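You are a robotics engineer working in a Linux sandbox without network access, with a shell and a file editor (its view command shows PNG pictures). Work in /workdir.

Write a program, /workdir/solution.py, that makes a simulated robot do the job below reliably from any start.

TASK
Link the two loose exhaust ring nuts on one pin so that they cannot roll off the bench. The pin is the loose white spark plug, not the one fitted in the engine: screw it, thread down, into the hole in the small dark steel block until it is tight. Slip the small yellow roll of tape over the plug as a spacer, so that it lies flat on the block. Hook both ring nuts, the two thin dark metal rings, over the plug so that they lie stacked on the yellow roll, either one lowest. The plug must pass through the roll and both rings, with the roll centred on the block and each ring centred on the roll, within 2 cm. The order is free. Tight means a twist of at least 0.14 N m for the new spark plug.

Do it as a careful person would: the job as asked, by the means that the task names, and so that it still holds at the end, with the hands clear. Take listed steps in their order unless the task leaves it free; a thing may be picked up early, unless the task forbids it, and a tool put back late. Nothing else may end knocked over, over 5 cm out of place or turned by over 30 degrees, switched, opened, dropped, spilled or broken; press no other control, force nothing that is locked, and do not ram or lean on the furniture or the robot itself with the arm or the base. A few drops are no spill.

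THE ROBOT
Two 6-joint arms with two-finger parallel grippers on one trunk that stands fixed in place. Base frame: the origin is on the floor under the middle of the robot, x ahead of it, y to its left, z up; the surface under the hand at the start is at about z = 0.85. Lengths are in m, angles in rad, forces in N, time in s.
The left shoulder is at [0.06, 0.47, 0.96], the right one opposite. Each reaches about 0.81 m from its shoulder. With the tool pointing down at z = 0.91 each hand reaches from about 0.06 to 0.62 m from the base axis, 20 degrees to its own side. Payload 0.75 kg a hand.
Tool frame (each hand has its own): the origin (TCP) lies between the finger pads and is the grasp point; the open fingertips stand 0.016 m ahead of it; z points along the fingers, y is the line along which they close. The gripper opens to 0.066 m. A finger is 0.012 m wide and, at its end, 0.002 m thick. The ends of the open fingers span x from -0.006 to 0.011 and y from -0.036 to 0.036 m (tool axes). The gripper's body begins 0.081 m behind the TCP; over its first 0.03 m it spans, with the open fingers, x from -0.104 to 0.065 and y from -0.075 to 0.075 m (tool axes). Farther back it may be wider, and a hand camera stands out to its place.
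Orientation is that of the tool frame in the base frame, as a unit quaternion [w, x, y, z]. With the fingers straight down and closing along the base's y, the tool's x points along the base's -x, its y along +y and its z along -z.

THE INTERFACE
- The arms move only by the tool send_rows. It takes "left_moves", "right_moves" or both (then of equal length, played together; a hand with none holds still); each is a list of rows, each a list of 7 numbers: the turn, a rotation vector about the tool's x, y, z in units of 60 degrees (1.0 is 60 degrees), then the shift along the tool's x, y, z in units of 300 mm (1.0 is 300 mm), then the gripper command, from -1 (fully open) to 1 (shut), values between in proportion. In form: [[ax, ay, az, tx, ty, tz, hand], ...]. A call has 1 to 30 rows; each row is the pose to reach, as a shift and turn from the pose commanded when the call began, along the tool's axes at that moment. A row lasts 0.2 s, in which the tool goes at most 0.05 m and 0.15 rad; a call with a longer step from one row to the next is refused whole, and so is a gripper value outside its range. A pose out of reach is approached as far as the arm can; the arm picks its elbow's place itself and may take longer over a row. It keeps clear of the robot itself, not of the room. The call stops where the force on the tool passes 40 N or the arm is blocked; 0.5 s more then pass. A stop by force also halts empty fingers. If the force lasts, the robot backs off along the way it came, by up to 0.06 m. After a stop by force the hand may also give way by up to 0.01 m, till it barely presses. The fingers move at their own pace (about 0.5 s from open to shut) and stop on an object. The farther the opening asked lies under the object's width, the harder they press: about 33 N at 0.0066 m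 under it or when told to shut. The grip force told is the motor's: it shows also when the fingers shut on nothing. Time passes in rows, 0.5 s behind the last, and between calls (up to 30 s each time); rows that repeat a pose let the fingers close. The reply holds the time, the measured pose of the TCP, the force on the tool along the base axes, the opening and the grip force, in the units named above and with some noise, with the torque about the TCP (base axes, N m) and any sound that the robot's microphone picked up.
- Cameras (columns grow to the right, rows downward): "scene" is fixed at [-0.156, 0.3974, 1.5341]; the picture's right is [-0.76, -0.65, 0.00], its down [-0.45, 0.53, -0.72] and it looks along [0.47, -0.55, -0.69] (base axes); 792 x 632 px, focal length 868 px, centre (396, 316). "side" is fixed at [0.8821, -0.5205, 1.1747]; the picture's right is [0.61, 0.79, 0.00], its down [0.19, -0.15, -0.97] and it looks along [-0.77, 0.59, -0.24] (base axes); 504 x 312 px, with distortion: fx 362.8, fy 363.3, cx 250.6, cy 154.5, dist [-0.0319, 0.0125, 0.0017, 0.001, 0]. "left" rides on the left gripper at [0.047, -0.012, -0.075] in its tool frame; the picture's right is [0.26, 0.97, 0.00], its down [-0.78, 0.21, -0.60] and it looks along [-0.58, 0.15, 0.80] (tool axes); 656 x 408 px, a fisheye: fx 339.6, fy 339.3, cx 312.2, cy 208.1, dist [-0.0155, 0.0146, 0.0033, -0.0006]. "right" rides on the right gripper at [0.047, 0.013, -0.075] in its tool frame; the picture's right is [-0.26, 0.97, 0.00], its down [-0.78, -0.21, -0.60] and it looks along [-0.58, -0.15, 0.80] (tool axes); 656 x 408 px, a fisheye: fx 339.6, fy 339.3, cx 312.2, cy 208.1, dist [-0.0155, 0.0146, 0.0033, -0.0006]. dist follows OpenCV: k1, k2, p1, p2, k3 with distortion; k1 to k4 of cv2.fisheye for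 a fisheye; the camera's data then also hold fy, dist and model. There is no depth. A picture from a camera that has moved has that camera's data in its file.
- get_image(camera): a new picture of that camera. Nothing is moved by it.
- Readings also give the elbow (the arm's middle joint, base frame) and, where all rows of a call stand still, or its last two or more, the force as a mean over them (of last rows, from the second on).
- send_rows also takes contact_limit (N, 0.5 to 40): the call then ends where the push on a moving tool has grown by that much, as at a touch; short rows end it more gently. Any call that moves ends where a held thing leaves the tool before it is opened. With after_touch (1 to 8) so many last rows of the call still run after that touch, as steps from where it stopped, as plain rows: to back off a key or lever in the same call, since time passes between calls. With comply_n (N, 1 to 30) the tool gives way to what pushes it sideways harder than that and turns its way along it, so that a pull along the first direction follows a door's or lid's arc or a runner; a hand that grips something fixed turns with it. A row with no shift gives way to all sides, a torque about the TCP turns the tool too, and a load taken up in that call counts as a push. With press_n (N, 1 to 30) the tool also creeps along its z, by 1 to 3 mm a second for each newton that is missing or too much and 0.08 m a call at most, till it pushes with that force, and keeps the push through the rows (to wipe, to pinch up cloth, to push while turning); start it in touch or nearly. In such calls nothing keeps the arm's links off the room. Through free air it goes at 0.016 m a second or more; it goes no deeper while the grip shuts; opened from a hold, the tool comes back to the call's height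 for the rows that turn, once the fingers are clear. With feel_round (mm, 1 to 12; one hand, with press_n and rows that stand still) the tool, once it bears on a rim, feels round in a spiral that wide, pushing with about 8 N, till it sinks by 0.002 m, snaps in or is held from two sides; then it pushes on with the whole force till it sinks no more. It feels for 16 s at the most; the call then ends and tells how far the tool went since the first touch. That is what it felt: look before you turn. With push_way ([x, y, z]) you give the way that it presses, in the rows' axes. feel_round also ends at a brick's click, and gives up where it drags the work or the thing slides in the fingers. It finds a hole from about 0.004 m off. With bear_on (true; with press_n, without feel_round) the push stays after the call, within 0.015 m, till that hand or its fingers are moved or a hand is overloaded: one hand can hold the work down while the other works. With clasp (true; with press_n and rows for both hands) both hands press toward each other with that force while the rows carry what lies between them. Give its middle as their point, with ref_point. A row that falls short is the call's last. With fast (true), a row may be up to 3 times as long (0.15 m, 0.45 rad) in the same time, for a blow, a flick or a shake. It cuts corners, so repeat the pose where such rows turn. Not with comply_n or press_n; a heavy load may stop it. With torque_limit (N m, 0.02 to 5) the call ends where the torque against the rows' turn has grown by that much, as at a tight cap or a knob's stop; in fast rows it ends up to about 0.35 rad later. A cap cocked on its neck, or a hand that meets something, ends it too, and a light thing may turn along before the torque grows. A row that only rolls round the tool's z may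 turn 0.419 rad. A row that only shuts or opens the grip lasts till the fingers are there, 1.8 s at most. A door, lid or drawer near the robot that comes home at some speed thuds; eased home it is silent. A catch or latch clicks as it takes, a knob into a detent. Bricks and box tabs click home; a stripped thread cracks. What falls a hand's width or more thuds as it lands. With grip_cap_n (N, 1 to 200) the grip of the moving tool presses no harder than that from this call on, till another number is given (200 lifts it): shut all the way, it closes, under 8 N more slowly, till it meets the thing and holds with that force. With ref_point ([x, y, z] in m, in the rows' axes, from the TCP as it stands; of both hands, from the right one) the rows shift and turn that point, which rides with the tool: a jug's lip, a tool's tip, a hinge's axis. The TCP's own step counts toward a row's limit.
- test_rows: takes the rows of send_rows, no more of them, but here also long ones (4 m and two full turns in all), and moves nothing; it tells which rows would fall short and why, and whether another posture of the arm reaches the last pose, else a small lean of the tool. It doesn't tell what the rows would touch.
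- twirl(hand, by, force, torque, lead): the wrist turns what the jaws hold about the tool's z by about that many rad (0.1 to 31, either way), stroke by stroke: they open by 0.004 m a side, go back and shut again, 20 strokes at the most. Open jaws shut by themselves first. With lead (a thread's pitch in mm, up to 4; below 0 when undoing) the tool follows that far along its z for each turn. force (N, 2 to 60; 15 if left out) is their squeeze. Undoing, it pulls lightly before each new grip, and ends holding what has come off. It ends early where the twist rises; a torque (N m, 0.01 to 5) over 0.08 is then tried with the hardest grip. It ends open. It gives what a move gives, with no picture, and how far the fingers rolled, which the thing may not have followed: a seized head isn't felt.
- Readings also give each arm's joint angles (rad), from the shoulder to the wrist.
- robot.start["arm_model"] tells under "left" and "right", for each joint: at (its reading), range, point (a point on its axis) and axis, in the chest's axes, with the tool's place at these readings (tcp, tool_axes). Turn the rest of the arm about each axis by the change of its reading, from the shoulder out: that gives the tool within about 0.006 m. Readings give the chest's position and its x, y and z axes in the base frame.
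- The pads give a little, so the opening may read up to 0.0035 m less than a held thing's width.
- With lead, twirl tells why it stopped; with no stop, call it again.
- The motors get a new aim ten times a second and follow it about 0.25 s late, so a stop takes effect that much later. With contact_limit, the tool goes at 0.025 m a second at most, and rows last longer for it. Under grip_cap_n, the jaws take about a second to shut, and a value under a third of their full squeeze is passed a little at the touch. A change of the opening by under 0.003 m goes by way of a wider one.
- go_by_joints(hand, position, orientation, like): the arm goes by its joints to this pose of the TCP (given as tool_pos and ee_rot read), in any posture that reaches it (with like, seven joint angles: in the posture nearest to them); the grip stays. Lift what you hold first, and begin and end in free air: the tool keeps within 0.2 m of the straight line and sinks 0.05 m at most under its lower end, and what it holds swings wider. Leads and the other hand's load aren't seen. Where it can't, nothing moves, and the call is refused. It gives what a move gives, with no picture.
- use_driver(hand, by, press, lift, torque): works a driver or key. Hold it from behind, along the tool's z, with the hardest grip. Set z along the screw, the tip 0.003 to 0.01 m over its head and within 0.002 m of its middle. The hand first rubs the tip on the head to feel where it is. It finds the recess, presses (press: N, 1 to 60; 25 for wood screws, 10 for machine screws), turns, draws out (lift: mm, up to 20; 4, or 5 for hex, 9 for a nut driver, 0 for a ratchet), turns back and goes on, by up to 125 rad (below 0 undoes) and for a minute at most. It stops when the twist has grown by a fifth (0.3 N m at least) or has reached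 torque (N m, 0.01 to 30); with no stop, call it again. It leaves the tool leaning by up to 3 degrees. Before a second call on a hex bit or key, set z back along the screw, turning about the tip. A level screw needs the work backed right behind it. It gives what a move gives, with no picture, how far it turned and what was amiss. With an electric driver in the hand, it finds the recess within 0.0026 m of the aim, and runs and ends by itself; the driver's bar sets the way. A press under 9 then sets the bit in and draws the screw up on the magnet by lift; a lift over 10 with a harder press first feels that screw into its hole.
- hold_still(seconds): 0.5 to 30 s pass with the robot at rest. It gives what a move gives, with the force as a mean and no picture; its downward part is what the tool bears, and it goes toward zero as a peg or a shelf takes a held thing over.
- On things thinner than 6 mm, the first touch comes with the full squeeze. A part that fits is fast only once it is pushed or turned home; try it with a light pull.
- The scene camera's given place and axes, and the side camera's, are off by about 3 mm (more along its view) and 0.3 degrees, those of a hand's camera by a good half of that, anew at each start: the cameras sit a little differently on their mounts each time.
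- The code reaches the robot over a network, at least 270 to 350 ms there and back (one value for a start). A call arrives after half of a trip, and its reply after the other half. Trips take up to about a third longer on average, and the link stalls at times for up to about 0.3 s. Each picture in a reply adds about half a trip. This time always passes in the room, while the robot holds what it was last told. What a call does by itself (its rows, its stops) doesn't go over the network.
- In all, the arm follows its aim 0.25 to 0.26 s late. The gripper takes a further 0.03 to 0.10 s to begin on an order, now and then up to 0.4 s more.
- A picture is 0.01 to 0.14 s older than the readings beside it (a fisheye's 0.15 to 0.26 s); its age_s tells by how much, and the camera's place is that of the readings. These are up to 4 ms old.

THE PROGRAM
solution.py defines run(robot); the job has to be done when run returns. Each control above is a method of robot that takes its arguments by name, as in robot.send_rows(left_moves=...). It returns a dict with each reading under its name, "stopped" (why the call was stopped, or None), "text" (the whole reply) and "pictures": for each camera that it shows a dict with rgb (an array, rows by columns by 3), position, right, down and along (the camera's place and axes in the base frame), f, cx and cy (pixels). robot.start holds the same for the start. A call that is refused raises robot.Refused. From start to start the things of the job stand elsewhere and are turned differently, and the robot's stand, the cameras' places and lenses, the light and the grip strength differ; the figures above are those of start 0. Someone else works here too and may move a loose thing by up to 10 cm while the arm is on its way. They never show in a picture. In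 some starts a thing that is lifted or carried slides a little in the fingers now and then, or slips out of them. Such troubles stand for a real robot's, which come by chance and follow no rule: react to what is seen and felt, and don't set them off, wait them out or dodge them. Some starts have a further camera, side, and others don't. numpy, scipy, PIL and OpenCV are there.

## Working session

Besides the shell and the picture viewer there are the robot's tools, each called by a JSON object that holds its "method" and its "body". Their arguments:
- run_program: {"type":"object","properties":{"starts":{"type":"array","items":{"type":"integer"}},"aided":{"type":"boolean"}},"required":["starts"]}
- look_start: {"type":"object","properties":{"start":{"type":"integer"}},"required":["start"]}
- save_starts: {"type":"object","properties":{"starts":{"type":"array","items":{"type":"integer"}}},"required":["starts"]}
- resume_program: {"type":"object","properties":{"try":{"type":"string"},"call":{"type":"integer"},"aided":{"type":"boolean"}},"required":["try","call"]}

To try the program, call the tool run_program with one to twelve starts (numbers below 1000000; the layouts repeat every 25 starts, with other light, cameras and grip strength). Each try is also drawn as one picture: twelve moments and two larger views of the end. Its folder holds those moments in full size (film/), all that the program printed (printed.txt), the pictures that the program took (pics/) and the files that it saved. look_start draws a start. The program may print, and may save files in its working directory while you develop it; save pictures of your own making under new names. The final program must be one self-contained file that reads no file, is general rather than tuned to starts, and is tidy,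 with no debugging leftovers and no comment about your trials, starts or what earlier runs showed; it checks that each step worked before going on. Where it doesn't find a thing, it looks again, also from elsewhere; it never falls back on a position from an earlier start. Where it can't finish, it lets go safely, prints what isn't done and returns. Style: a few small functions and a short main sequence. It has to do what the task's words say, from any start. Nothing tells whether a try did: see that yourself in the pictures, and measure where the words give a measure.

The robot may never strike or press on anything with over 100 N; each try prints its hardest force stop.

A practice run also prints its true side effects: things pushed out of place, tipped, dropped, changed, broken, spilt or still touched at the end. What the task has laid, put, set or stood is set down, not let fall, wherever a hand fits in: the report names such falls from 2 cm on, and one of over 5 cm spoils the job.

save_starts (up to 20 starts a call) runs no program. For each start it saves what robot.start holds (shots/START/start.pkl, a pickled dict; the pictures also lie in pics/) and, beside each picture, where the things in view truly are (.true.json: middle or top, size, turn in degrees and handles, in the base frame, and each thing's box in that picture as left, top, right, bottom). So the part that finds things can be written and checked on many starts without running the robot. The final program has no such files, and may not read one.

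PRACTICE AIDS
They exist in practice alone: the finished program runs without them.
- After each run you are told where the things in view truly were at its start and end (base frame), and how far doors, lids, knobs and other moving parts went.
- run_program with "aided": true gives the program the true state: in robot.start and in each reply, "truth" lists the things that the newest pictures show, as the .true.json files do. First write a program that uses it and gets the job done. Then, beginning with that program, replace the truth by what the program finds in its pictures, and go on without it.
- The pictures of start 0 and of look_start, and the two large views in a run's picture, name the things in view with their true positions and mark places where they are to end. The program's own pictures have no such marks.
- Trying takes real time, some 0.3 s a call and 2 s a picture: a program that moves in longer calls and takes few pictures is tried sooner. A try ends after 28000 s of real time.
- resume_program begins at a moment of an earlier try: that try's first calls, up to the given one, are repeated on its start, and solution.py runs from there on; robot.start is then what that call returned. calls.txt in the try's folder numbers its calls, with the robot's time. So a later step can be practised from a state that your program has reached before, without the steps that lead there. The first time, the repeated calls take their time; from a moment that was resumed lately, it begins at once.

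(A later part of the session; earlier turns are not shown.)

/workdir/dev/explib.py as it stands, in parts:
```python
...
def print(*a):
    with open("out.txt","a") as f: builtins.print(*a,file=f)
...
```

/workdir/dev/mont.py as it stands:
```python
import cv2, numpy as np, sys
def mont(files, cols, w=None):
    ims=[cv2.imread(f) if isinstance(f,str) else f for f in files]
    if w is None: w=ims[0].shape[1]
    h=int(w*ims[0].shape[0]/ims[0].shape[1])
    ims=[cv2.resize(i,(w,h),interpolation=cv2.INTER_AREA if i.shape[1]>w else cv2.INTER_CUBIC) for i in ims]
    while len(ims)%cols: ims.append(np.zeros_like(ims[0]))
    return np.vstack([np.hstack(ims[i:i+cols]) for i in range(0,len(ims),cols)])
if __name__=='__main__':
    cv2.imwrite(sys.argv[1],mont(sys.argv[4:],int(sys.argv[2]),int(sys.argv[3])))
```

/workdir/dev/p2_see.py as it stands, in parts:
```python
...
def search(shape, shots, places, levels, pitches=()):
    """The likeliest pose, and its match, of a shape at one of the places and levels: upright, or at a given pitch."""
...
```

View /workdir/dev/b119.png

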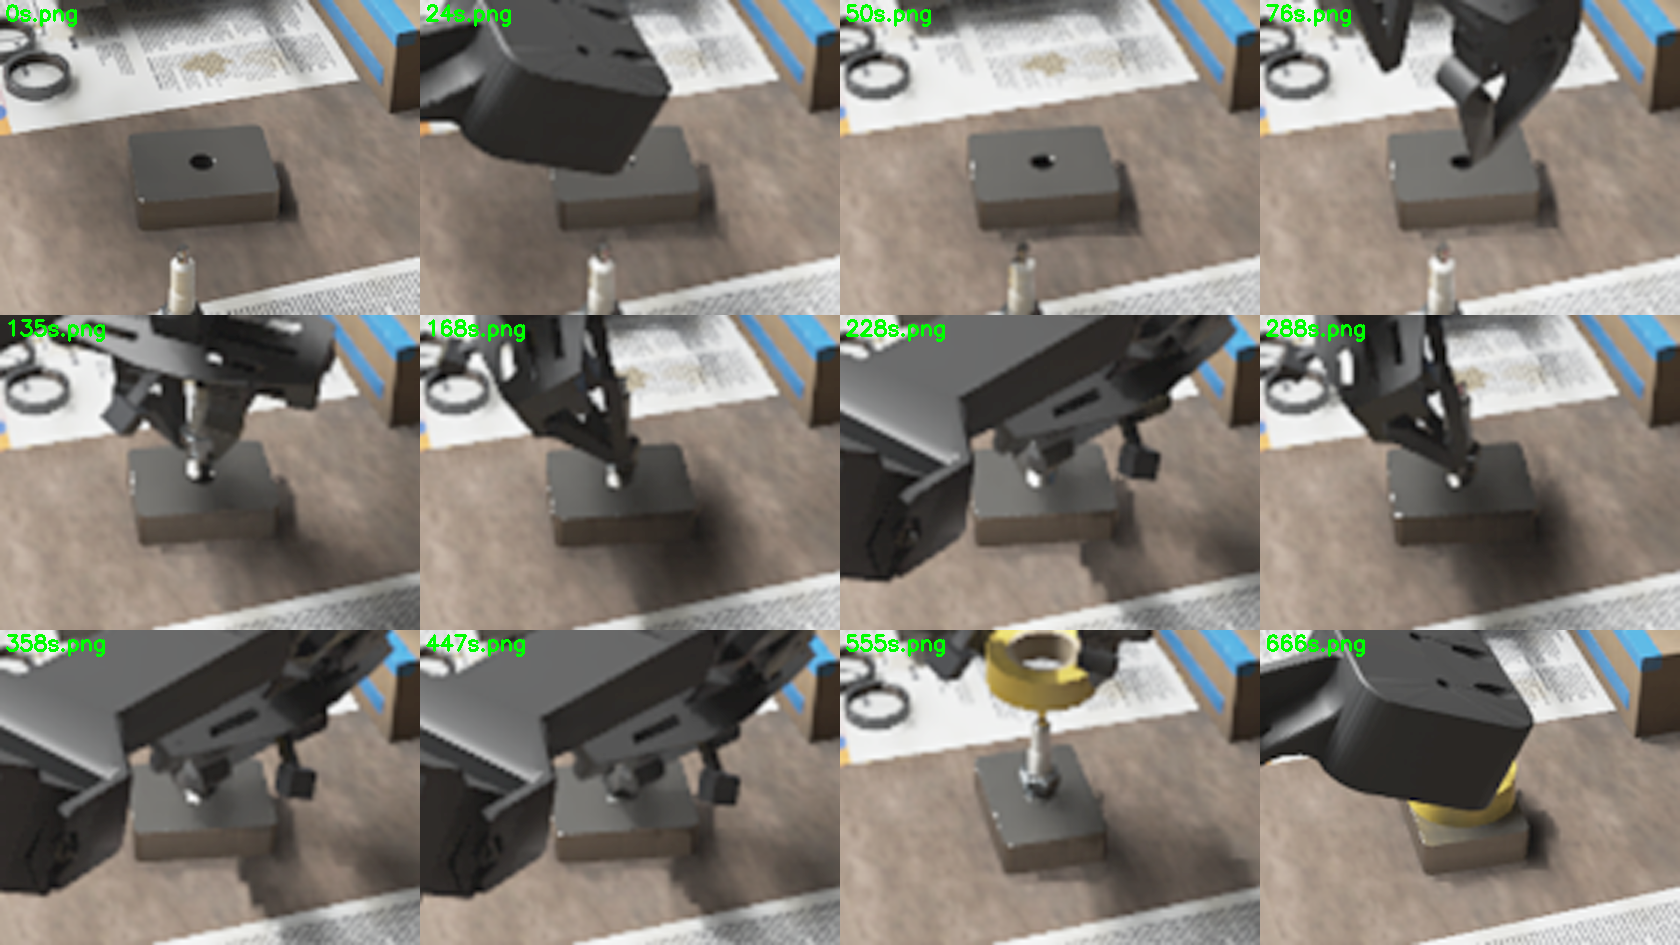

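View /workdir/dev/c119.png

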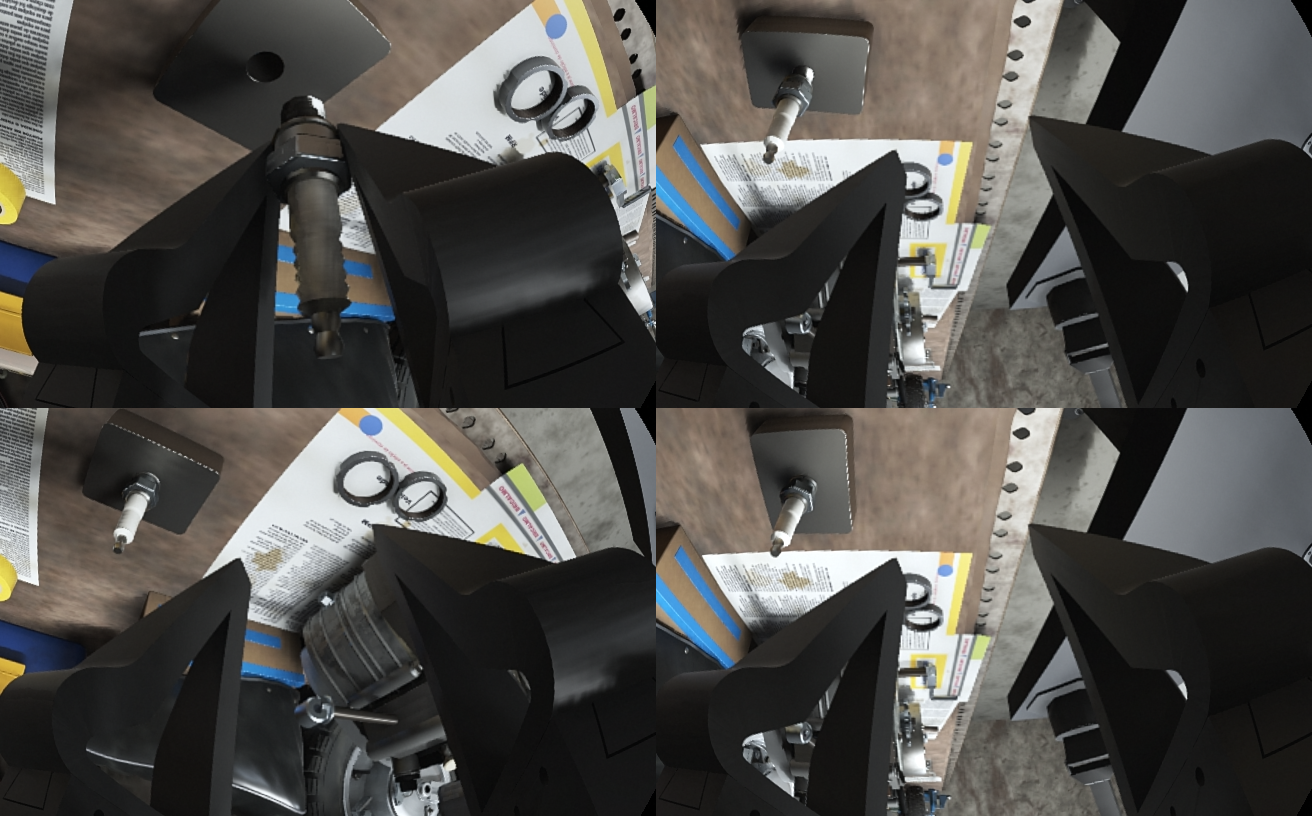

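```bash
cd /workdir; sed -n 98,248p solution.py; sed -n 585,775p solution.py
```

```text
# ---------------------------------------------------------------- arm

class Arm:
    """One arm, moved by where it truly is: its readings corrected by self.error."""

    def __init__(self, robot, side):
        self.robot, self.side, self.sign = robot, side, 1 if side == "left" else -1
        model = robot.start["arm_model"][side]
        chest = np.array(robot.start["chest position"])
        self.at, self.range, axes, points = (np.array(model[k])[JOINTS] for k in ("at", "range", "axis", "point"))
        self.axes, self.points, self.tcp = unit(axes), points + chest, model["tcp"] + chest
        self.tool = turn(turn_vector(np.transpose(model["tool_axes"])))
        self.shoulder = self.points[1]
        self.error = np.zeros(len(ERROR_SIZE))
        self.read(robot.start)
        self.command, self.bias, self.opening, self.rows, self.held = self.q.copy(), np.zeros(6), JAW, [], None
        axes, place = camera_frame(robot.start["pictures"][side])
        self.mount = self.tool.T @ axes, self.tool.T @ (place - self.tcp)

    def chain(self, q, error):
        """Tool axes, TCP and Jacobian at joint readings q (one set or many)."""
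        R = turn(error[9:12])
        t = self.shoulder - R @ self.shoulder + error[6:9]
        axes, points = [], []
        for k in range(6):
            axes.append(R @ self.axes[k])
            points.append(R @ self.points[k] + t)
            R = R @ turn(np.multiply.outer(q[..., k] + error[k] - self.at[k], self.axes[k]))
            t = points[k] - R @ self.points[k]
        p = R @ self.tcp + t
        columns = [np.concatenate(np.broadcast_arrays(a, np.cross(a, p - c)), -1) for a, c in zip(axes, points)]
        return R @ self.tool, p, np.stack(columns, -1)

    def pose(self, q=None):
        return self.chain(self.q if q is None else q, self.error)[:2]

    def nominal(self, q):
        return self.chain(q, 0 * self.error)[:2]

    def solve(self, R, p, q, error=None):
        """Joint readings near q that bring the tool to R, p (one pose or many)."""
        q = np.zeros(np.shape(p)[:-1] + (6,)) + q
        for _ in range(40):
            R1, p1, J = self.chain(q, self.error if error is None else error)
            miss = np.concatenate([turn_vector(R @ R1.swapaxes(-1, -2)), p - p1], -1)
            if abs(miss).max() < 1e-5:
                break
            Jt = J.swapaxes(-1, -2)
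            step = np.linalg.solve(Jt @ J + 1e-5 * np.eye(6), Jt @ miss[..., None])[..., 0]
            q = q + step / np.maximum(1, abs(step).max(-1, keepdims=True) / 0.4)
        return q

    def reach(self, R, p):
        """Joint readings for R, p in the arm's usual posture, with the wrist rolled by less than half a turn."""
        q = self.solve(R, p, self.at)
        q[..., 5] = (q[..., 5] + np.pi) % (2 * np.pi) - np.pi
        return q

    def read(self, reply):
        self.reply, self.gap = reply, reply[self.side + "_finger_gap"]
        q = np.array(reply[self.side + "_joint angles"])[JOINTS]
        _, p, J = self.chain(q, 0 * self.error)
        J = J[3:]
        self.q = q + J.T @ np.linalg.solve(J @ J.T + 0.02 * np.eye(3), reply[self.side + "_tool_pos"] - p)

    def slack(self, q):
        """For each joint at q: its sag, how far friction lets it trail, how far it yields to a newton from below."""
        reach = -self.chain(q, self.error)[2][5]
        return SAG_PER_REACH * reach, FRICTION + FRICTION_PER_REACH * abs(reach), reach / STIFFNESS

    def plan(self, path, opening=None, press=0):
        """Add rows through joint positions. Commands lead each joint by its slack, and by a push downward."""
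        if not (self.rows or press):
            self.aim, self.way = self.q, np.zeros(6)
        self.opening = self.opening if opening is None else opening
        for target in path:
            going = abs(target - self.aim) > 1e-3
            self.way = np.where(going, np.sign(target - self.aim), self.way)
            self.aim = np.where(going, target, self.aim)
            sag, friction, give = self.slack(target)
            lead = np.where(self.way == 0, np.sign(press * give), self.way) * friction + press * give - sag + self.bias
            end = np.clip(target + lead, *(self.range + [0.02, -0.02]).T)
            ends = np.array([self.rows[-1][0] if self.rows else self.command, end])
            R, p = self.nominal(ends)
            longest_turn = 0.4 if np.allclose(ends[0, :5], ends[1, :5], atol=1e-6) else 0.135
            steps = max(np.linalg.norm(p[1] - p[0]) / 0.04, np.linalg.norm(turn_vector(R[0].T @ R[1])) / longest_turn)
            self.rows += [(command, self.opening) for command in np.linspace(*ends, int(steps) + 2)[1:]]

    def go(self, free=True, squeeze=200):
        """Send the planned rows. Moves in free air show what else the joints are off by."""
        rows, self.rows = self.rows, []
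        for k in range(0, len(rows), 30):
            commands, openings = map(np.array, zip(*rows[k:k + 30]))
            R0, p0 = self.nominal(self.command)
            R, p = self.nominal(commands)
            moves = np.c_[turn_vector(R0.T @ R) / np.radians(60), (p - p0) @ R0 / 0.3, 1 - 2 * openings / JAW]
            self.read(self.robot.send_rows(**{self.side + "_moves": moves.tolist()}, grip_cap_n=squeeze))
            fault = self.reply["stopped"] or abs(commands[-1] - self.q).max() > 0.15 and "the arm has not followed"
            self.command = self.q.copy() if fault else commands[-1]
            if self.held and self.gap < self.held_gap - 0.004:
                name, self.held_gap, self.held = self.held.name, self.gap, self.held if self.gap > 0.005 else None
                raise Setback(f"the {name} has slipped {'in' if self.held else 'out of'} the fingers")
            if fault:
                raise Setback(fault)
        if free:
            sag, friction, _ = self.slack(self.q)
            offset = self.command - self.q + sag
            at_rest = np.clip(self.bias, offset - friction, offset + friction)
            self.bias = np.where(self.way != 0, offset - self.way * friction, at_rest)

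    def line(self, R, p, step=0.02):
        """Joint positions along the straight way to R, p from the end of the planned rows, with a rest at its end."""
        q = self.aim if self.rows else self.q
        R0, p0 = self.pose(q)
        w = turn_vector(R @ R0.T)
        share = np.linspace(0, 1, int(max(np.linalg.norm(p - p0) / step, np.linalg.norm(w) / 0.1)) + 2)[1:, None]
        path = self.solve(turn(w * share) @ R0, p0 + (p - p0) * share, q)
        return [*path, path[-1]]

    def move(self, R, p, step=0.02):
        self.plan(self.line(R, p, step))
        self.go()

    def miss(self, R, p):
        axes, place = self.pose()
        return max(np.linalg.norm((place - p) * [1, 1, 0.6]), np.linalg.norm(turn_vector(axes @ R.T)) / 12)

    def settle(self, R, p, within=0.001, step=0.02):
        """Move to R, p and correct what friction leaves, unless the hand already bears on something."""
        for tried in range(6):
            if self.miss(R, p) > within and (not tried or self.reply[self.side + "_wrist_force"][2] < 18):
                self.move(R, p, step)
        if self.miss(R, p) > within + 0.003:
            raise Setback("the hand is held up")

    def grip(self, opening, squeeze=200):
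        self.plan([self.q])
        self.plan([self.q], opening)
        self.go(False, squeeze)

    def look(self):
        return Shot(self, self.robot.get_image(camera=self.side)["pictures"][self.side])

    def camera(self, q, error):
        R, p, _ = self.chain(q, error)
        return R @ turn(error[12:15]) @ self.mount[0], p + R @ (self.mount[1] + error[15:18])


# ---------------------------------------------------------------- pictures

        solid = (ROOM[2][:-1] < heights[..., None]) & (heights[..., None] > BENCH + 0.022)
        self.room = ndimage.distance_transform_edt(~solid, CELL)


# ---------------------------------------------------------------- choosing poses

def hand_points(arm, opening):
    """Points on the hand and what it holds (tool frame), and the room that each should have."""
    finger = np.linspace(FINGER[:2].mean(0), FINGER, 4)[1:].reshape(-1, 3)
    finger = np.vstack([FINGER[:3], finger]) + [0, opening / 2, 0]
    body = np.vstack([np.stack(np.meshgrid(*box), -1).reshape(-1, 3) for box in BODY])
    points = [finger, finger * [1, -1, 1]]
    if arm.held:
        points.append(arcs(arm.held.radius, 0, 2).reshape(-1, 3) @ arm.held_R.T + arm.held_p)
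    slim = np.vstack(points)
    return np.vstack([slim, body]), np.repeat([0.015, 0.04], [len(slim), len(body)])


def risk(job, arm, R, p, opening, work=None, near=None):
    """Joint positions for tool poses and how risky each is: stretched, twisted, or close to anything but the work."""
    q = arm.reach(R, p) if near is None else arm.solve(R, p, near)
    points, margins = hand_points(arm, opening)
    hand = p[:, None] + points @ R.swapaxes(1, 2)
    wrist = p - 0.2 * R[..., 2]
    forearm = np.linspace(wrist, arm.shoulder, 12, axis=1)[:, :8]
    cells = (np.hstack([hand, forearm]) - [edges[0] for edges in ROOM]) / CELL - 0.5
    clear = ndimage.map_coordinates(job.room, cells.transpose(2, 0, 1), order=1, mode="nearest")
    room = [clear / np.r_[margins, [0.08] * 8], (hand[:, margins > 0.02, 2] - BENCH) / 0.025, abs(q[:, 4:5]) / 0.4]
    for thing in job.known(but=arm.held):
        if work is None or not thing.askew() and np.linalg.norm((thing.p - work)[:2]) > 0.015:
            aside = np.linalg.norm((hand - thing.p)[..., :2], axis=-1) - thing.radius
            above = hand[..., 2] - thing.p[2] - thing.height
            room.append(np.hypot(aside.clip(0), above.clip(0)) / margins)
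    stretch = np.linalg.norm(wrist - arm.shoulder, axis=1)
    crowding = np.sqrt(((1 - np.hstack(room)).clip(0) ** 4).sum(1))
    cost = 16 * crowding + ((stretch - 0.55).clip(0) / 0.025) ** 2 + (q[:, 5] / 1.5) ** 2
    reached = (stretch < 0.6) & (np.linalg.norm(arm.pose(q)[1] - p, axis=1) < 0.001)
    in_range = ((q > arm.range[:, 0] + 0.1) & (q < arm.range[:, 1] - 0.1)).all(1)
    return q, np.where(reached & in_range, cost, np.inf)


def rate(job, arm, work, stations, opening, leans=LEANS, headings=None):
    """Tool axes by lean and heading, and the risk of going with each through its stations round the work."""
    headings, leans = np.meshgrid(bearing(work - arm.shoulder)[0] + HEADINGS if headings is None else headings, leans)
    R = attitude(headings.ravel(), leans.ravel())
    costs = np.max([risk(job, arm, R, p, opening, work)[1] for p in stations(R)], 0)
    return R.reshape(*leans.shape, 3, 3), costs.reshape(leans.shape) + (leans / 35) ** 2


def safest(choices, doing):
    """The choice with the least risk, which each has as its first entry."""
    cost, *choice = min(choices, key=lambda c: c[0])
    if cost > TOO_RISKY:
        raise Setback(f"no hand can safely {doing}")
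    return choice


def sweeps(R, costs, extras):
    """For each lean and each span of headings, at its extra cost: the least risk, and the axes at both ends."""
    for span, extra in extras.items():
        runs = np.lib.stride_tricks.sliding_window_view(costs, span + 1, 1).max(-1) + extra
        yield from ((runs[k, i], R[k, i + span], R[k, i]) for k, i in enumerate(runs.argmin(1)))


def grip_place(R, thing, foot):
    """The TCP at which fingers with the axes R hold the thing that stands at foot."""
    lowest = 0.004 * abs(R[..., 2, 2]) + 0.006 * abs(R[..., 2, 0])
    return foot + np.multiply.outer(thing.hold + lowest, UP) - 0.012 * R[..., 2]


def taking_stations(R, thing, foot):
    """Where the TCP looks at a thing, where it is just short of it, and where it grips it to carry it."""
    grip = grip_place(R, thing, foot) + thing.deeper * R[..., 2]
    ahead = unit(np.cross(R[..., 1], UP))
    return grip - 0.07 * R[..., 2], grip - 0.018 * ahead + 0.008 * UP, grip


def placing_stations(R, job, arm, thing):
    """Where the TCP holds a thing above the block, the plug so that the hole shows, and where it lets go."""
    if thing is job.plug:
        above = job.top() - R @ [0.022, 0.012 * arm.sign, 0.052]
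    else:
        above = grip_place(R, thing, job.block.p + 0.09 * UP)
    return above, taking_stations(R, thing, job.top())[2]


def viewing_station(R, job, arm):
    """Where the TCP is when the camera sees the stack at a slant, past the fingers and what they hold."""
    return job.block.p + 0.055 * UP - R @ [0.02, 0.1 * arm.sign, 0.09]


def rate_taking(job, arm, thing, foot, *attitudes):
    return rate(job, arm, foot, lambda R: taking_stations(R, thing, foot), thing.opening, *attitudes)


def rate_placing(job, arm, thing, lean):
    return rate(job, arm, job.block.p, lambda R: placing_stations(R, job, arm, thing), thing.opening, [lean])


def takings(job, arm, thing):
    """Ways to take a thing: the risk, the tool's axes, and its lean once the thing is level."""
    if not thing.askew():
        R, costs = rate_taking(job, arm, thing, thing.p)
        return [(costs[k].min(), R[k, costs[k].argmin()], lean) for k, lean in enumerate(LEANS)]
    (heading, pitch), leans = bearing(thing.R[:, 0]), np.array([-20, 0, 15, 30, 45])
    R, costs = rate_taking(job, arm, thing, thing.p, leans, [heading, heading + 180])
    return zip(costs.ravel(), R.reshape(-1, 3, 3), np.add.outer(leans, [-pitch, pitch]).ravel())


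def grips(job, thing):
    """For each arm and way to take a thing: the risk up to the block, the axes to take it, the lean to lay it."""
    for arm in job.arms:
        for cost, R, lean in takings(job, arm, thing):
            yield cost + rate_placing(job, arm, thing, lean)[1].min(), arm, R, lean


def righting_grips(job, thing, pose=None):
    """Grips that lean toward the lying plug's thread: the risk, the axes to take it, and those to stand it up again."""
    (axes, foot), home = pose or (thing.R, thing.p), job.clearing()
    heading, pitch = bearing(axes[:, 0])

    def stations(R):
        return [home + 0.042 * UP - back * R[..., 2] for back in (0.012, 0.08)]

    for arm in job.arms:
        for way, lean in ((1, 45), (1, 38), (-1, -35), (-1, -25)):
            R, taking = rate_taking(job, arm, thing, foot, [lean], [heading + 180 * (way < 0)])
            axes, placing = rate(job, arm, home, stations, thing.opening, [lean - way * (90 + pitch)])
            yield taking.min() + placing.min(), arm, R[0, 0], axes[0, placing.argmin()]


def laying_grips(job, thing):
    """Grips across the lying plug: the risk, the axes to take it, and those to lay it where it is easy to stand up."""
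    home, headings = job.clearing(), np.arange(0, 360, 20)
    righting = [min(grip[0] for grip in righting_grips(job, thing, (lying(new, 5), home))) for new in headings]
    for arm in job.arms:
        for cost, R, lean in takings(job, arm, thing):
            axes, placing = rate_taking(job, arm, thing, home, [lean], headings + 180 * (R[:, 1] @ thing.R[:, 1] < 0))
            yield cost + (placing + righting).min(), arm, R, axes[0, (placing + righting).argmin()]


def turning_sweeps(job):
    """For each arm: the risk of turning the plug about, and the axes where a stroke begins and ends."""
    plug = job.plug
    feet = [np.r_[plug.p[:2], height] for height in (SEAT, MOUTH + 0.03)]
    for arm in job.arms:
        R, costs = rate(job, arm, plug.p, lambda R: [grip_place(R, plug, foot) for foot in feet], plug.opening)
        for cost, first, last in sweeps(R, costs + 2 * (LEANS[:, None] > 0), {12: 0, 6: 2}):
            yield cost, arm, first, last


def travel(job, arm, R, p, opening=None):
    """Go to R, p by the joints, bowing up and toward the robot for more room; back again if something is in the way."""
    share = np.linspace(0, 1, 13)[:, None]
    direct = arm.q + (arm.reach(R, p) - arm.q) * share
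    axes, places = arm.pose(direct)
    ways = [risk(job, arm, axes, places + np.sin(np.pi * share) * bow, arm.gap, near=direct) for bow in BOWS]
    best = np.argmin([costs.clip(0, 100).sum() + 30 * np.linalg.norm(bow) for (_, costs), bow in zip(ways, BOWS)])
    path = ways[best][0]
    arm.plan([*path[1:], path[-1]], opening)
    try:
        arm.go()
    except Setback:
        if arm.reply["stopped"]:
            arm.plan(path[max(0, np.linalg.norm(path - arm.q, axis=1).argmin() - 1)::-1])
            arm.go()
        raise



# ---------------------------------------------------------------- looking

def fly(job, arm, R, p):
    """Go to a pose high above the bench: straight, as long as there is no map to go by."""
    if job.room is None:
        arm.move(R, p, 0.035)
    else:
        travel(job, arm, R, p, JAW)


def park(job, arm):
    if np.linalg.norm(arm.pose()[1] - PARK[arm.side]) > 0.04:
        fly(job, arm, attitude(0, 0), PARK[arm.side])


def take_turn(job, arm):
    for other in job.arms:
        if other is not arm:
            park(job, other)
```

```bash
cd /workdir/dev; cat mk.sh; echo ---; cat final.py; echo ---; cat sh.sh; echo ---; ls -t | head -40; echo ---; grep -n "say(\|rep(" p5_do.py | head -50; ls ../runs | awk -F_ '{print $1}' | uniq -c | tr '\n' ' '
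```

```text
cd /workdir/dev; cat p1_core.py p2_see.py p3_map.py p4_plan.py p5_do.py dbg.py $1 devwrap.py > ../solution.py; python3 -m py_compile ../solution.py && echo built
---
import re,sys
src=''.join(open(f'/workdir/dev/{f}.py').read() for f in('p1_core','p2_see','p3_map','p4_plan','p5_do'))
src=src.replace('; truth(arm)','')
src=''.join(l for l in src.splitlines(True) if not re.match(r'\s*(say|rep|truth)\(',l))
src=re.sub(r'(?<![_\w])stock\(','take_stock(',src)
assert not re.search(r'\b(say|rep|truth|describe|pickle|open)\(',src)
compile(src,'s','exec'); open(sys.argv[1] if len(sys.argv)>1 else '/workdir/solution.py','w').write(src)
L=src.splitlines(); print(len(L),'lines; over 120:',sum(len(l)>120 for l in L),'max',max(map(len,L)))
---
# usage: sh.sh RUN [from-line]
sed 's/array//g; s/np.float64//g; s/  */ /g' ../runs/$1/out.txt | grep -v "stroke t\|pivot" | tail -n +${2:-1} | cut -c1-${3:-170}
---
c119.png
b119.png
ends026.png
final_v26.py
p5_do.py
p4_plan.py
p3_map.py
p2_see.py
p1_core.py
p5_do.v25
p4_plan.v25
p3_map.v25
p2_see.v25
p1_core.v25
final.py
an95.py
baresets.pkl
an94.py
an93.py
m1.png
an92.py
stacksets.pkl
an91.py
cache
an90.py
an89.py
x.py
cache_v23
p5_do.v23
p4_plan.v23
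p3_map.v23
p2_see.v23
p1_core.v23
an88.py
o2.txt
o1.txt
an86.py
an87.py
an85.py
an84.py
---
38:    say("  search", thing.name, [(np.round(p, 4), np.round(bearing(R[:, 0])), round(score, 2)) for R, p, score in finds])
109:    say("  confirm", thing.name, np.round((near[1] - thing.p) * 1e3, 1), "%.2f" % near[2], "far", np.round((far[1] - thing.p) * 1e3), "%.2f" % far[2], "MOVED" * int(moved))
148:    say("  hold", *[[np.round((R.T @ (f[1] - p) - arm.held_p) * 1e3, 1), np.round(np.degrees(np.cross(arm.held_R[:, 2], R.T @ f[0][:, 2]))), round(f[2], 2)] for f in (still, slid)], arm.gap)
181:    rep(arm, R, grip, "  gripped")
209:    say("  pressed", np.round((foot_of(arm) - foot) * 1e3, 2), wobble, arm.reply[arm.side + "_wrist_force"])
281:    say("  over hole", np.round((foot_of(arm) - job.top()) * 1e3, 2)); truth(arm)
319:        say("   stroke t", arm.reply["t"], "z %.1f" % ((job.plug.p[2] - SEAT) * 1e3), "%.2f" % (arm.reply[arm.side + "_wrist_torque"] @ axis / axis[2]), arm.gap, np.round((arm.pose()[1] - arm.pose(steps[-1])[1]) * 1e3, 1), arm.reply[arm.side + "_wrist_force"])
339:        say("   pivot", np.round((pivot(gripped, arm.pose()) - plug.p[:2]) * 1e3, 1), np.round(homeward * 1e3, 1), [(t['centre'], t['yaw']) for t in arm.reply.get('truth', []) if t['name'] == 'spark plug stand'])
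364:    say("  seat %.1f" % ((seat[2] - SEAT) * 1e3))
398:    say("  stacked %.2f %.2f" % (below, above))
443:            say("SETBACK", trouble)
      1 003       2 004       2 005       1 006       1 007       1 008       1 009       1 010       1 011       1 012       1 013       1 014       6 015       4 016       1 017       2 018       6 019       4 020       5 021       1 022       8 023       7 024       1 025      12 026      12 027 
```

```bash
cd /workdir/runs; cat ../dev/dbg.py ../dev/devwrap.py; for d in 02[0-5]_*; do [ -f $d/out.txt ] || continue; python3 - $d <<'E'
import sys,re,numpy as np
d=sys.argv[1]
L=[l for l in open(d+'/out.txt') if 'stroke t' in l]
if not L: sys.exit()
v=[];F=[]
for l in L:
    m=re.search(r'z (-?[\d.]+) (-?[\d.]+) ',l); v.append(float(m.group(2)))
    f=re.findall(r'\[([^\[\]]*)\]',l)[-1]; F.append([float(x) for x in f.split(',')])
print(d,len(v),'med %.2f'%np.median(v[:-2]),' '.join('%.2f'%x for x in v[-8:]),'| Fz',' '.join('%.0f'%f[2] for f in F[-3:]))
E
done
```

```text
# ---- practice-only helpers
import os, pickle
def heading_of(R): return round(float(np.degrees(np.arctan2(-R[0,1],R[1,1]))))
def describe(c): return [x.side if isinstance(x,Arm) else (heading_of(x),round(float(np.degrees(np.arcsin(-x[2,0]))))) if np.ndim(x)==2 else int(x) for x in c]
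def rep(a,R,p,tag=''):
    R1,p1=a.pose(); say(tag,'t',a.reply['t'],'miss',np.round((p1-p)*1e3,1),np.round(np.degrees(turn_vector(R1@R.T)),1),'gap',a.gap)
def tau(a):
    R,p,J=a.chain(a.q,0*a.error); return J.T@np.r_[a.reply[a.side+'_wrist_torque'],a.reply[a.side+'_wrist_force']]
def truth(a):
    if 'truth' not in a.robot.start: return
    o=a.robot.get_image(camera=a.side); T=o.get('truth',[]); c=a.pose()[1]
    say('      truth',[(t['name'].split()[-1],t['centre'],t.get('yaw'),t.get('tilt')) for t in T if t['name'] in('new spark plug','spark plug stand','insulating tape','exhaust ring nut') and np.linalg.norm((t['centre']-c)[:2])<0.05])
def stock(job,attempt):
    st=job.arms[0].robot.start; f='/workdir/dev/cache/%.5f_%.1f.pkl'%(st['pictures']['right']['position'][0],st['pictures']['right']['f'])
    if os.path.exists(f) and CACHE and attempt==0:
        errs,job.room,job.places,ps=pickle.load(open(f,'rb'))
        for a,e in zip(job.arms,errs): a.error=e
        for t,p in zip([job.block,job.plug,job.tape,*job.rings],ps): t.p=p
        job.plug_home=job.plug.p[:2].copy()
    else:
        take_stock(job,attempt)
    rec=([a.error for a in job.arms],job.room.astype(np.float32),job.places,[t.p for t in [job.block,job.plug,job.tape,*job.rings]])
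    pickle.dump(rec,open('bearings%s.pkl'%(attempt or ''),'wb'))
    if attempt==0 and not os.path.exists(f): pickle.dump(rec,open(f,'wb'))
CACHE=True

# ---- practice-only recorder
import pickle as _pk, builtins as _b, traceback as _tb, time as _time
def say(*a):
    with open("out.txt","a") as f: _b.print(*a,file=f)
def _start(r):
    if not globals().get('RESUME'): return r.start
    o=_pk.load(open('/workdir/runs/%s/log.pkl'%RESUME,'rb'))[0][2]; say('resume keys',list(r.start)[-8:],list(r.start.get('pictures',[])))
    return {**o,**{k:v for k,v in r.start.items() if k not in('pictures','arm_model')}}
_T={}
class _Rec:
    def __init__(s,r): s._r=r; s.start=_start(r); s.Refused=r.Refused; s.log=[('start',{},s.start)]
    def __getattr__(s,n):
        def f(**k):
            t=_time.time(); o=getattr(s._r,n)(**k); _T[n]=_T.get(n,0)+_time.time()-t; s.log.append((n,k,o)); return o
        return f
_run=run
def run(robot):
    np.set_printoptions(suppress=True,linewidth=200)
    r=_Rec(robot); t=_time.time()
    try: _run(r)
    except Exception: say(_tb.format_exc()[-500:])
    finally:
        say('real time',round(_time.time()-t),{k:round(v) for k,v in _T.items()},'cpu',round(_time.process_time())); _pk.dump(r.log,open('log.pkl','wb'))
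021_start51 19 med -0.12 -0.14 -0.11 -0.12 -0.09 -0.09 -0.06 -0.13 -0.06 | Fz 15 26 12
021_start55 51 med 0.07 0.01 0.03 0.08 0.00 0.05 0.02 0.26 0.26 | Fz 18 16 18
021_start69 58 med 0.18 0.29 0.31 0.34 0.20 0.23 0.37 0.46 0.48 | Fz 17 16 15
021_start71 83 med 0.08 -0.01 0.07 0.06 0.05 -0.03 0.20 0.31 0.35 | Fz 14 16 16
021_start74 52 med 0.06 0.08 0.08 0.07 0.00 0.05 0.11 0.28 0.43 | Fz 18 17 20
022_start9 67 med 0.03 0.07 0.03 0.04 0.04 0.08 0.24 0.30 0.34 | Fz 20 20 9
023_start52 67 med 0.02 0.06 -0.02 0.04 0.06 -0.01 0.21 0.27 0.37 | Fz 12 19 21
023_start54 71 med 0.04 0.02 0.17 0.21 0.16 0.23 0.21 0.30 0.34 | Fz 9 14 14
023_start58 66 med 0.08 0.05 0.03 0.02 0.05 0.11 0.19 0.35 0.29 | Fz 12 12 11
023_start60 72 med 0.10 0.21 0.19 0.24 0.24 0.22 0.19 0.35 0.40 | Fz 9 12 12
023_start63 69 med 0.05 0.02 0.02 0.22 0.35 0.20 0.25 0.20 0.31 | Fz 9 9 11
023_start65 67 med 0.11 0.14 0.15 0.05 0.06 0.10 0.11 0.28 0.42 | Fz 14 17 21
023_start66 119 med 0.08 0.30 0.12 0.32 0.26 0.34 0.26 0.22 0.48 | Fz 8 6 19
023_start82 66 med 0.01 0.05 0.00 0.06 0.06 0.01 0.21 0.35 0.41 | Fz 20 16 20
024_start51 52 med 0.02 0.02 0.05 -0.05 -0.01 0.01 0.06 0.21 0.36 | Fz 18 18 16
024_start58 56 med -0.04 -0.12 -0.02 0.01 -0.13 -0.00 0.11 0.14 0.16 | Fz 8 9 16
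024_start66 90 med 0.00 -0.05 0.01 -0.08 -0.04 0.13 0.10 0.20 0.23 | Fz 6 14 13
024_start68 55 med -0.03 -0.05 -0.06 -0.02 -0.03 -0.02 0.10 0.14 0.16 | Fz 9 8 10
024_start71 68 med 0.07 0.11 0.05 0.07 0.04 0.03 0.17 0.31 0.43 | Fz 11 20 16
024_start72 53 med 0.00 -0.03 0.03 -0.01 -0.01 -0.01 0.15 0.20 0.21 | Fz 12 10 10
024_start73 52 med 0.07 0.10 0.11 0.08 0.10 0.07 0.21 0.33 0.45 | Fz 24 22 22
025_start66 48 med 0.01 -0.04 0.03 0.04 0.01 0.04 0.07 0.01 0.00 | Fz 9 7 8
```

```bash
cd /workdir; ls runs/027_start120/pics/*.png | xargs -n1 basename | tail -42 | tr '\n' ' '; python3 dev/mont.py dev/c120.png 4 480 $(ls runs/027_start120/pics/*.png | tail -42 | head -12); cd dev; echo 'CACHE=False' > x.py; sh mk.sh x.py
```

```text
338_right.png 340_right.png 342_right.png 344_right.png 346_right.png 349_right.png 351_right.png 353_right.png 357_left.png 366_left.png 368_left.png 370_left.png 383_left.png 385_left.png 387_left.png 392_left.png 394_left.png 396_left.png 398_left.png 401_left.png 403_left.png 405_left.png 407_left.png 409_left.png 411_left.png 413_left.png 416_right.png 418_right.png 420_right.png 422_right.png 425_right.png 427_right.png 429_right.png 431_right.png 433_right.png 435_right.png 437_right.png 439_right.png 441_right.png 443_right.png 446_right.png 448_right.png built
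```

View /workdir/dev/c120.png

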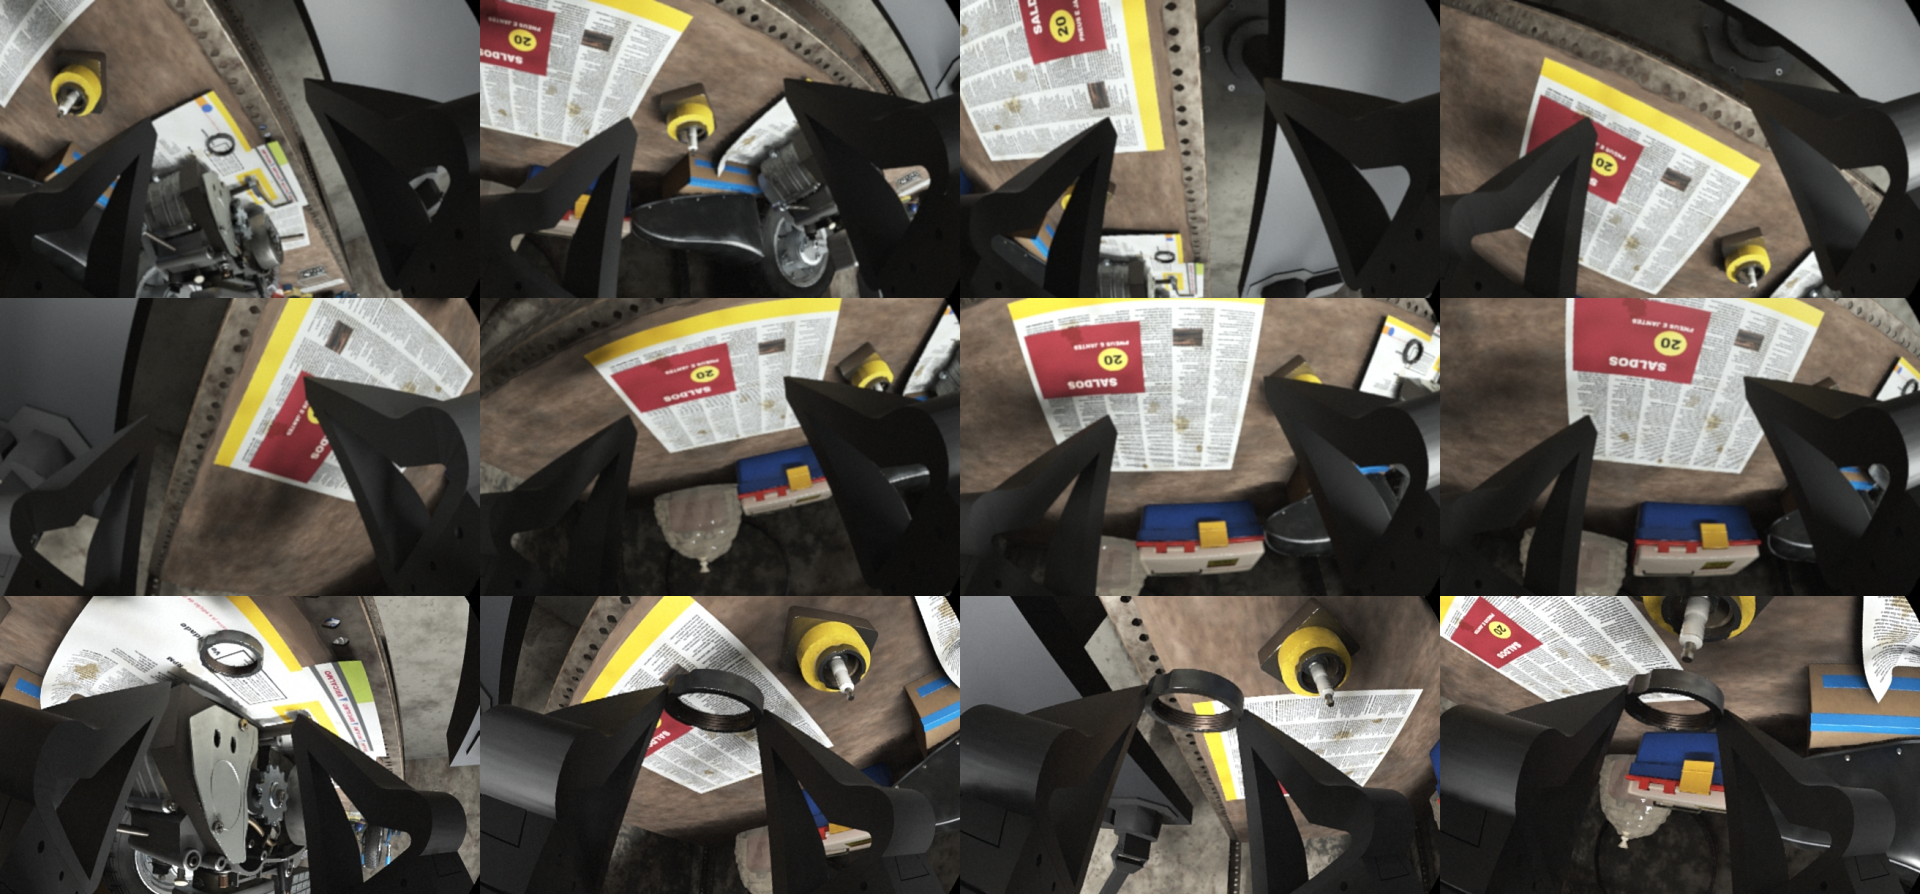

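```bash
cd /workdir; ls runs/027_start120/pics/*.png | xargs -n1 basename | tail -72 | head -30 | tr '\n' ' '; python3 dev/mont.py dev/c120.png 3 640 $(ls runs/027_start120/pics/*.png | tail -71 | head -12); echo;  ls runs/026_start111/pics/*.png | xargs -n1 basename | tail -16 | tr '\n' ' '; python3 dev/mont.py dev/c111.png 4 480 $(ls runs/026_start111/pics/*.png | tail -16)
```

```text
244_right.png 246_right.png 254_right.png 256_right.png 259_right.png 268_right.png 270_right.png 272_right.png 283_right.png 285_right.png 287_right.png 295_right.png 298_right.png 301_left.png 303_left.png 305_left.png 307_left.png 309_left.png 312_left.png 314_left.png 316_left.png 318_left.png 320_left.png 322_left.png 325_right.png 327_right.png 330_right.png 332_right.png 334_right.png 336_right.png 
261_right.png 263_right.png 276_right.png 278_right.png 280_right.png 289_right.png 292_right.png 294_right.png 303_right.png 305_right.png 308_right.png 314_right.png 316_right.png 318_right.png 328_right.png 330_right.png 
```

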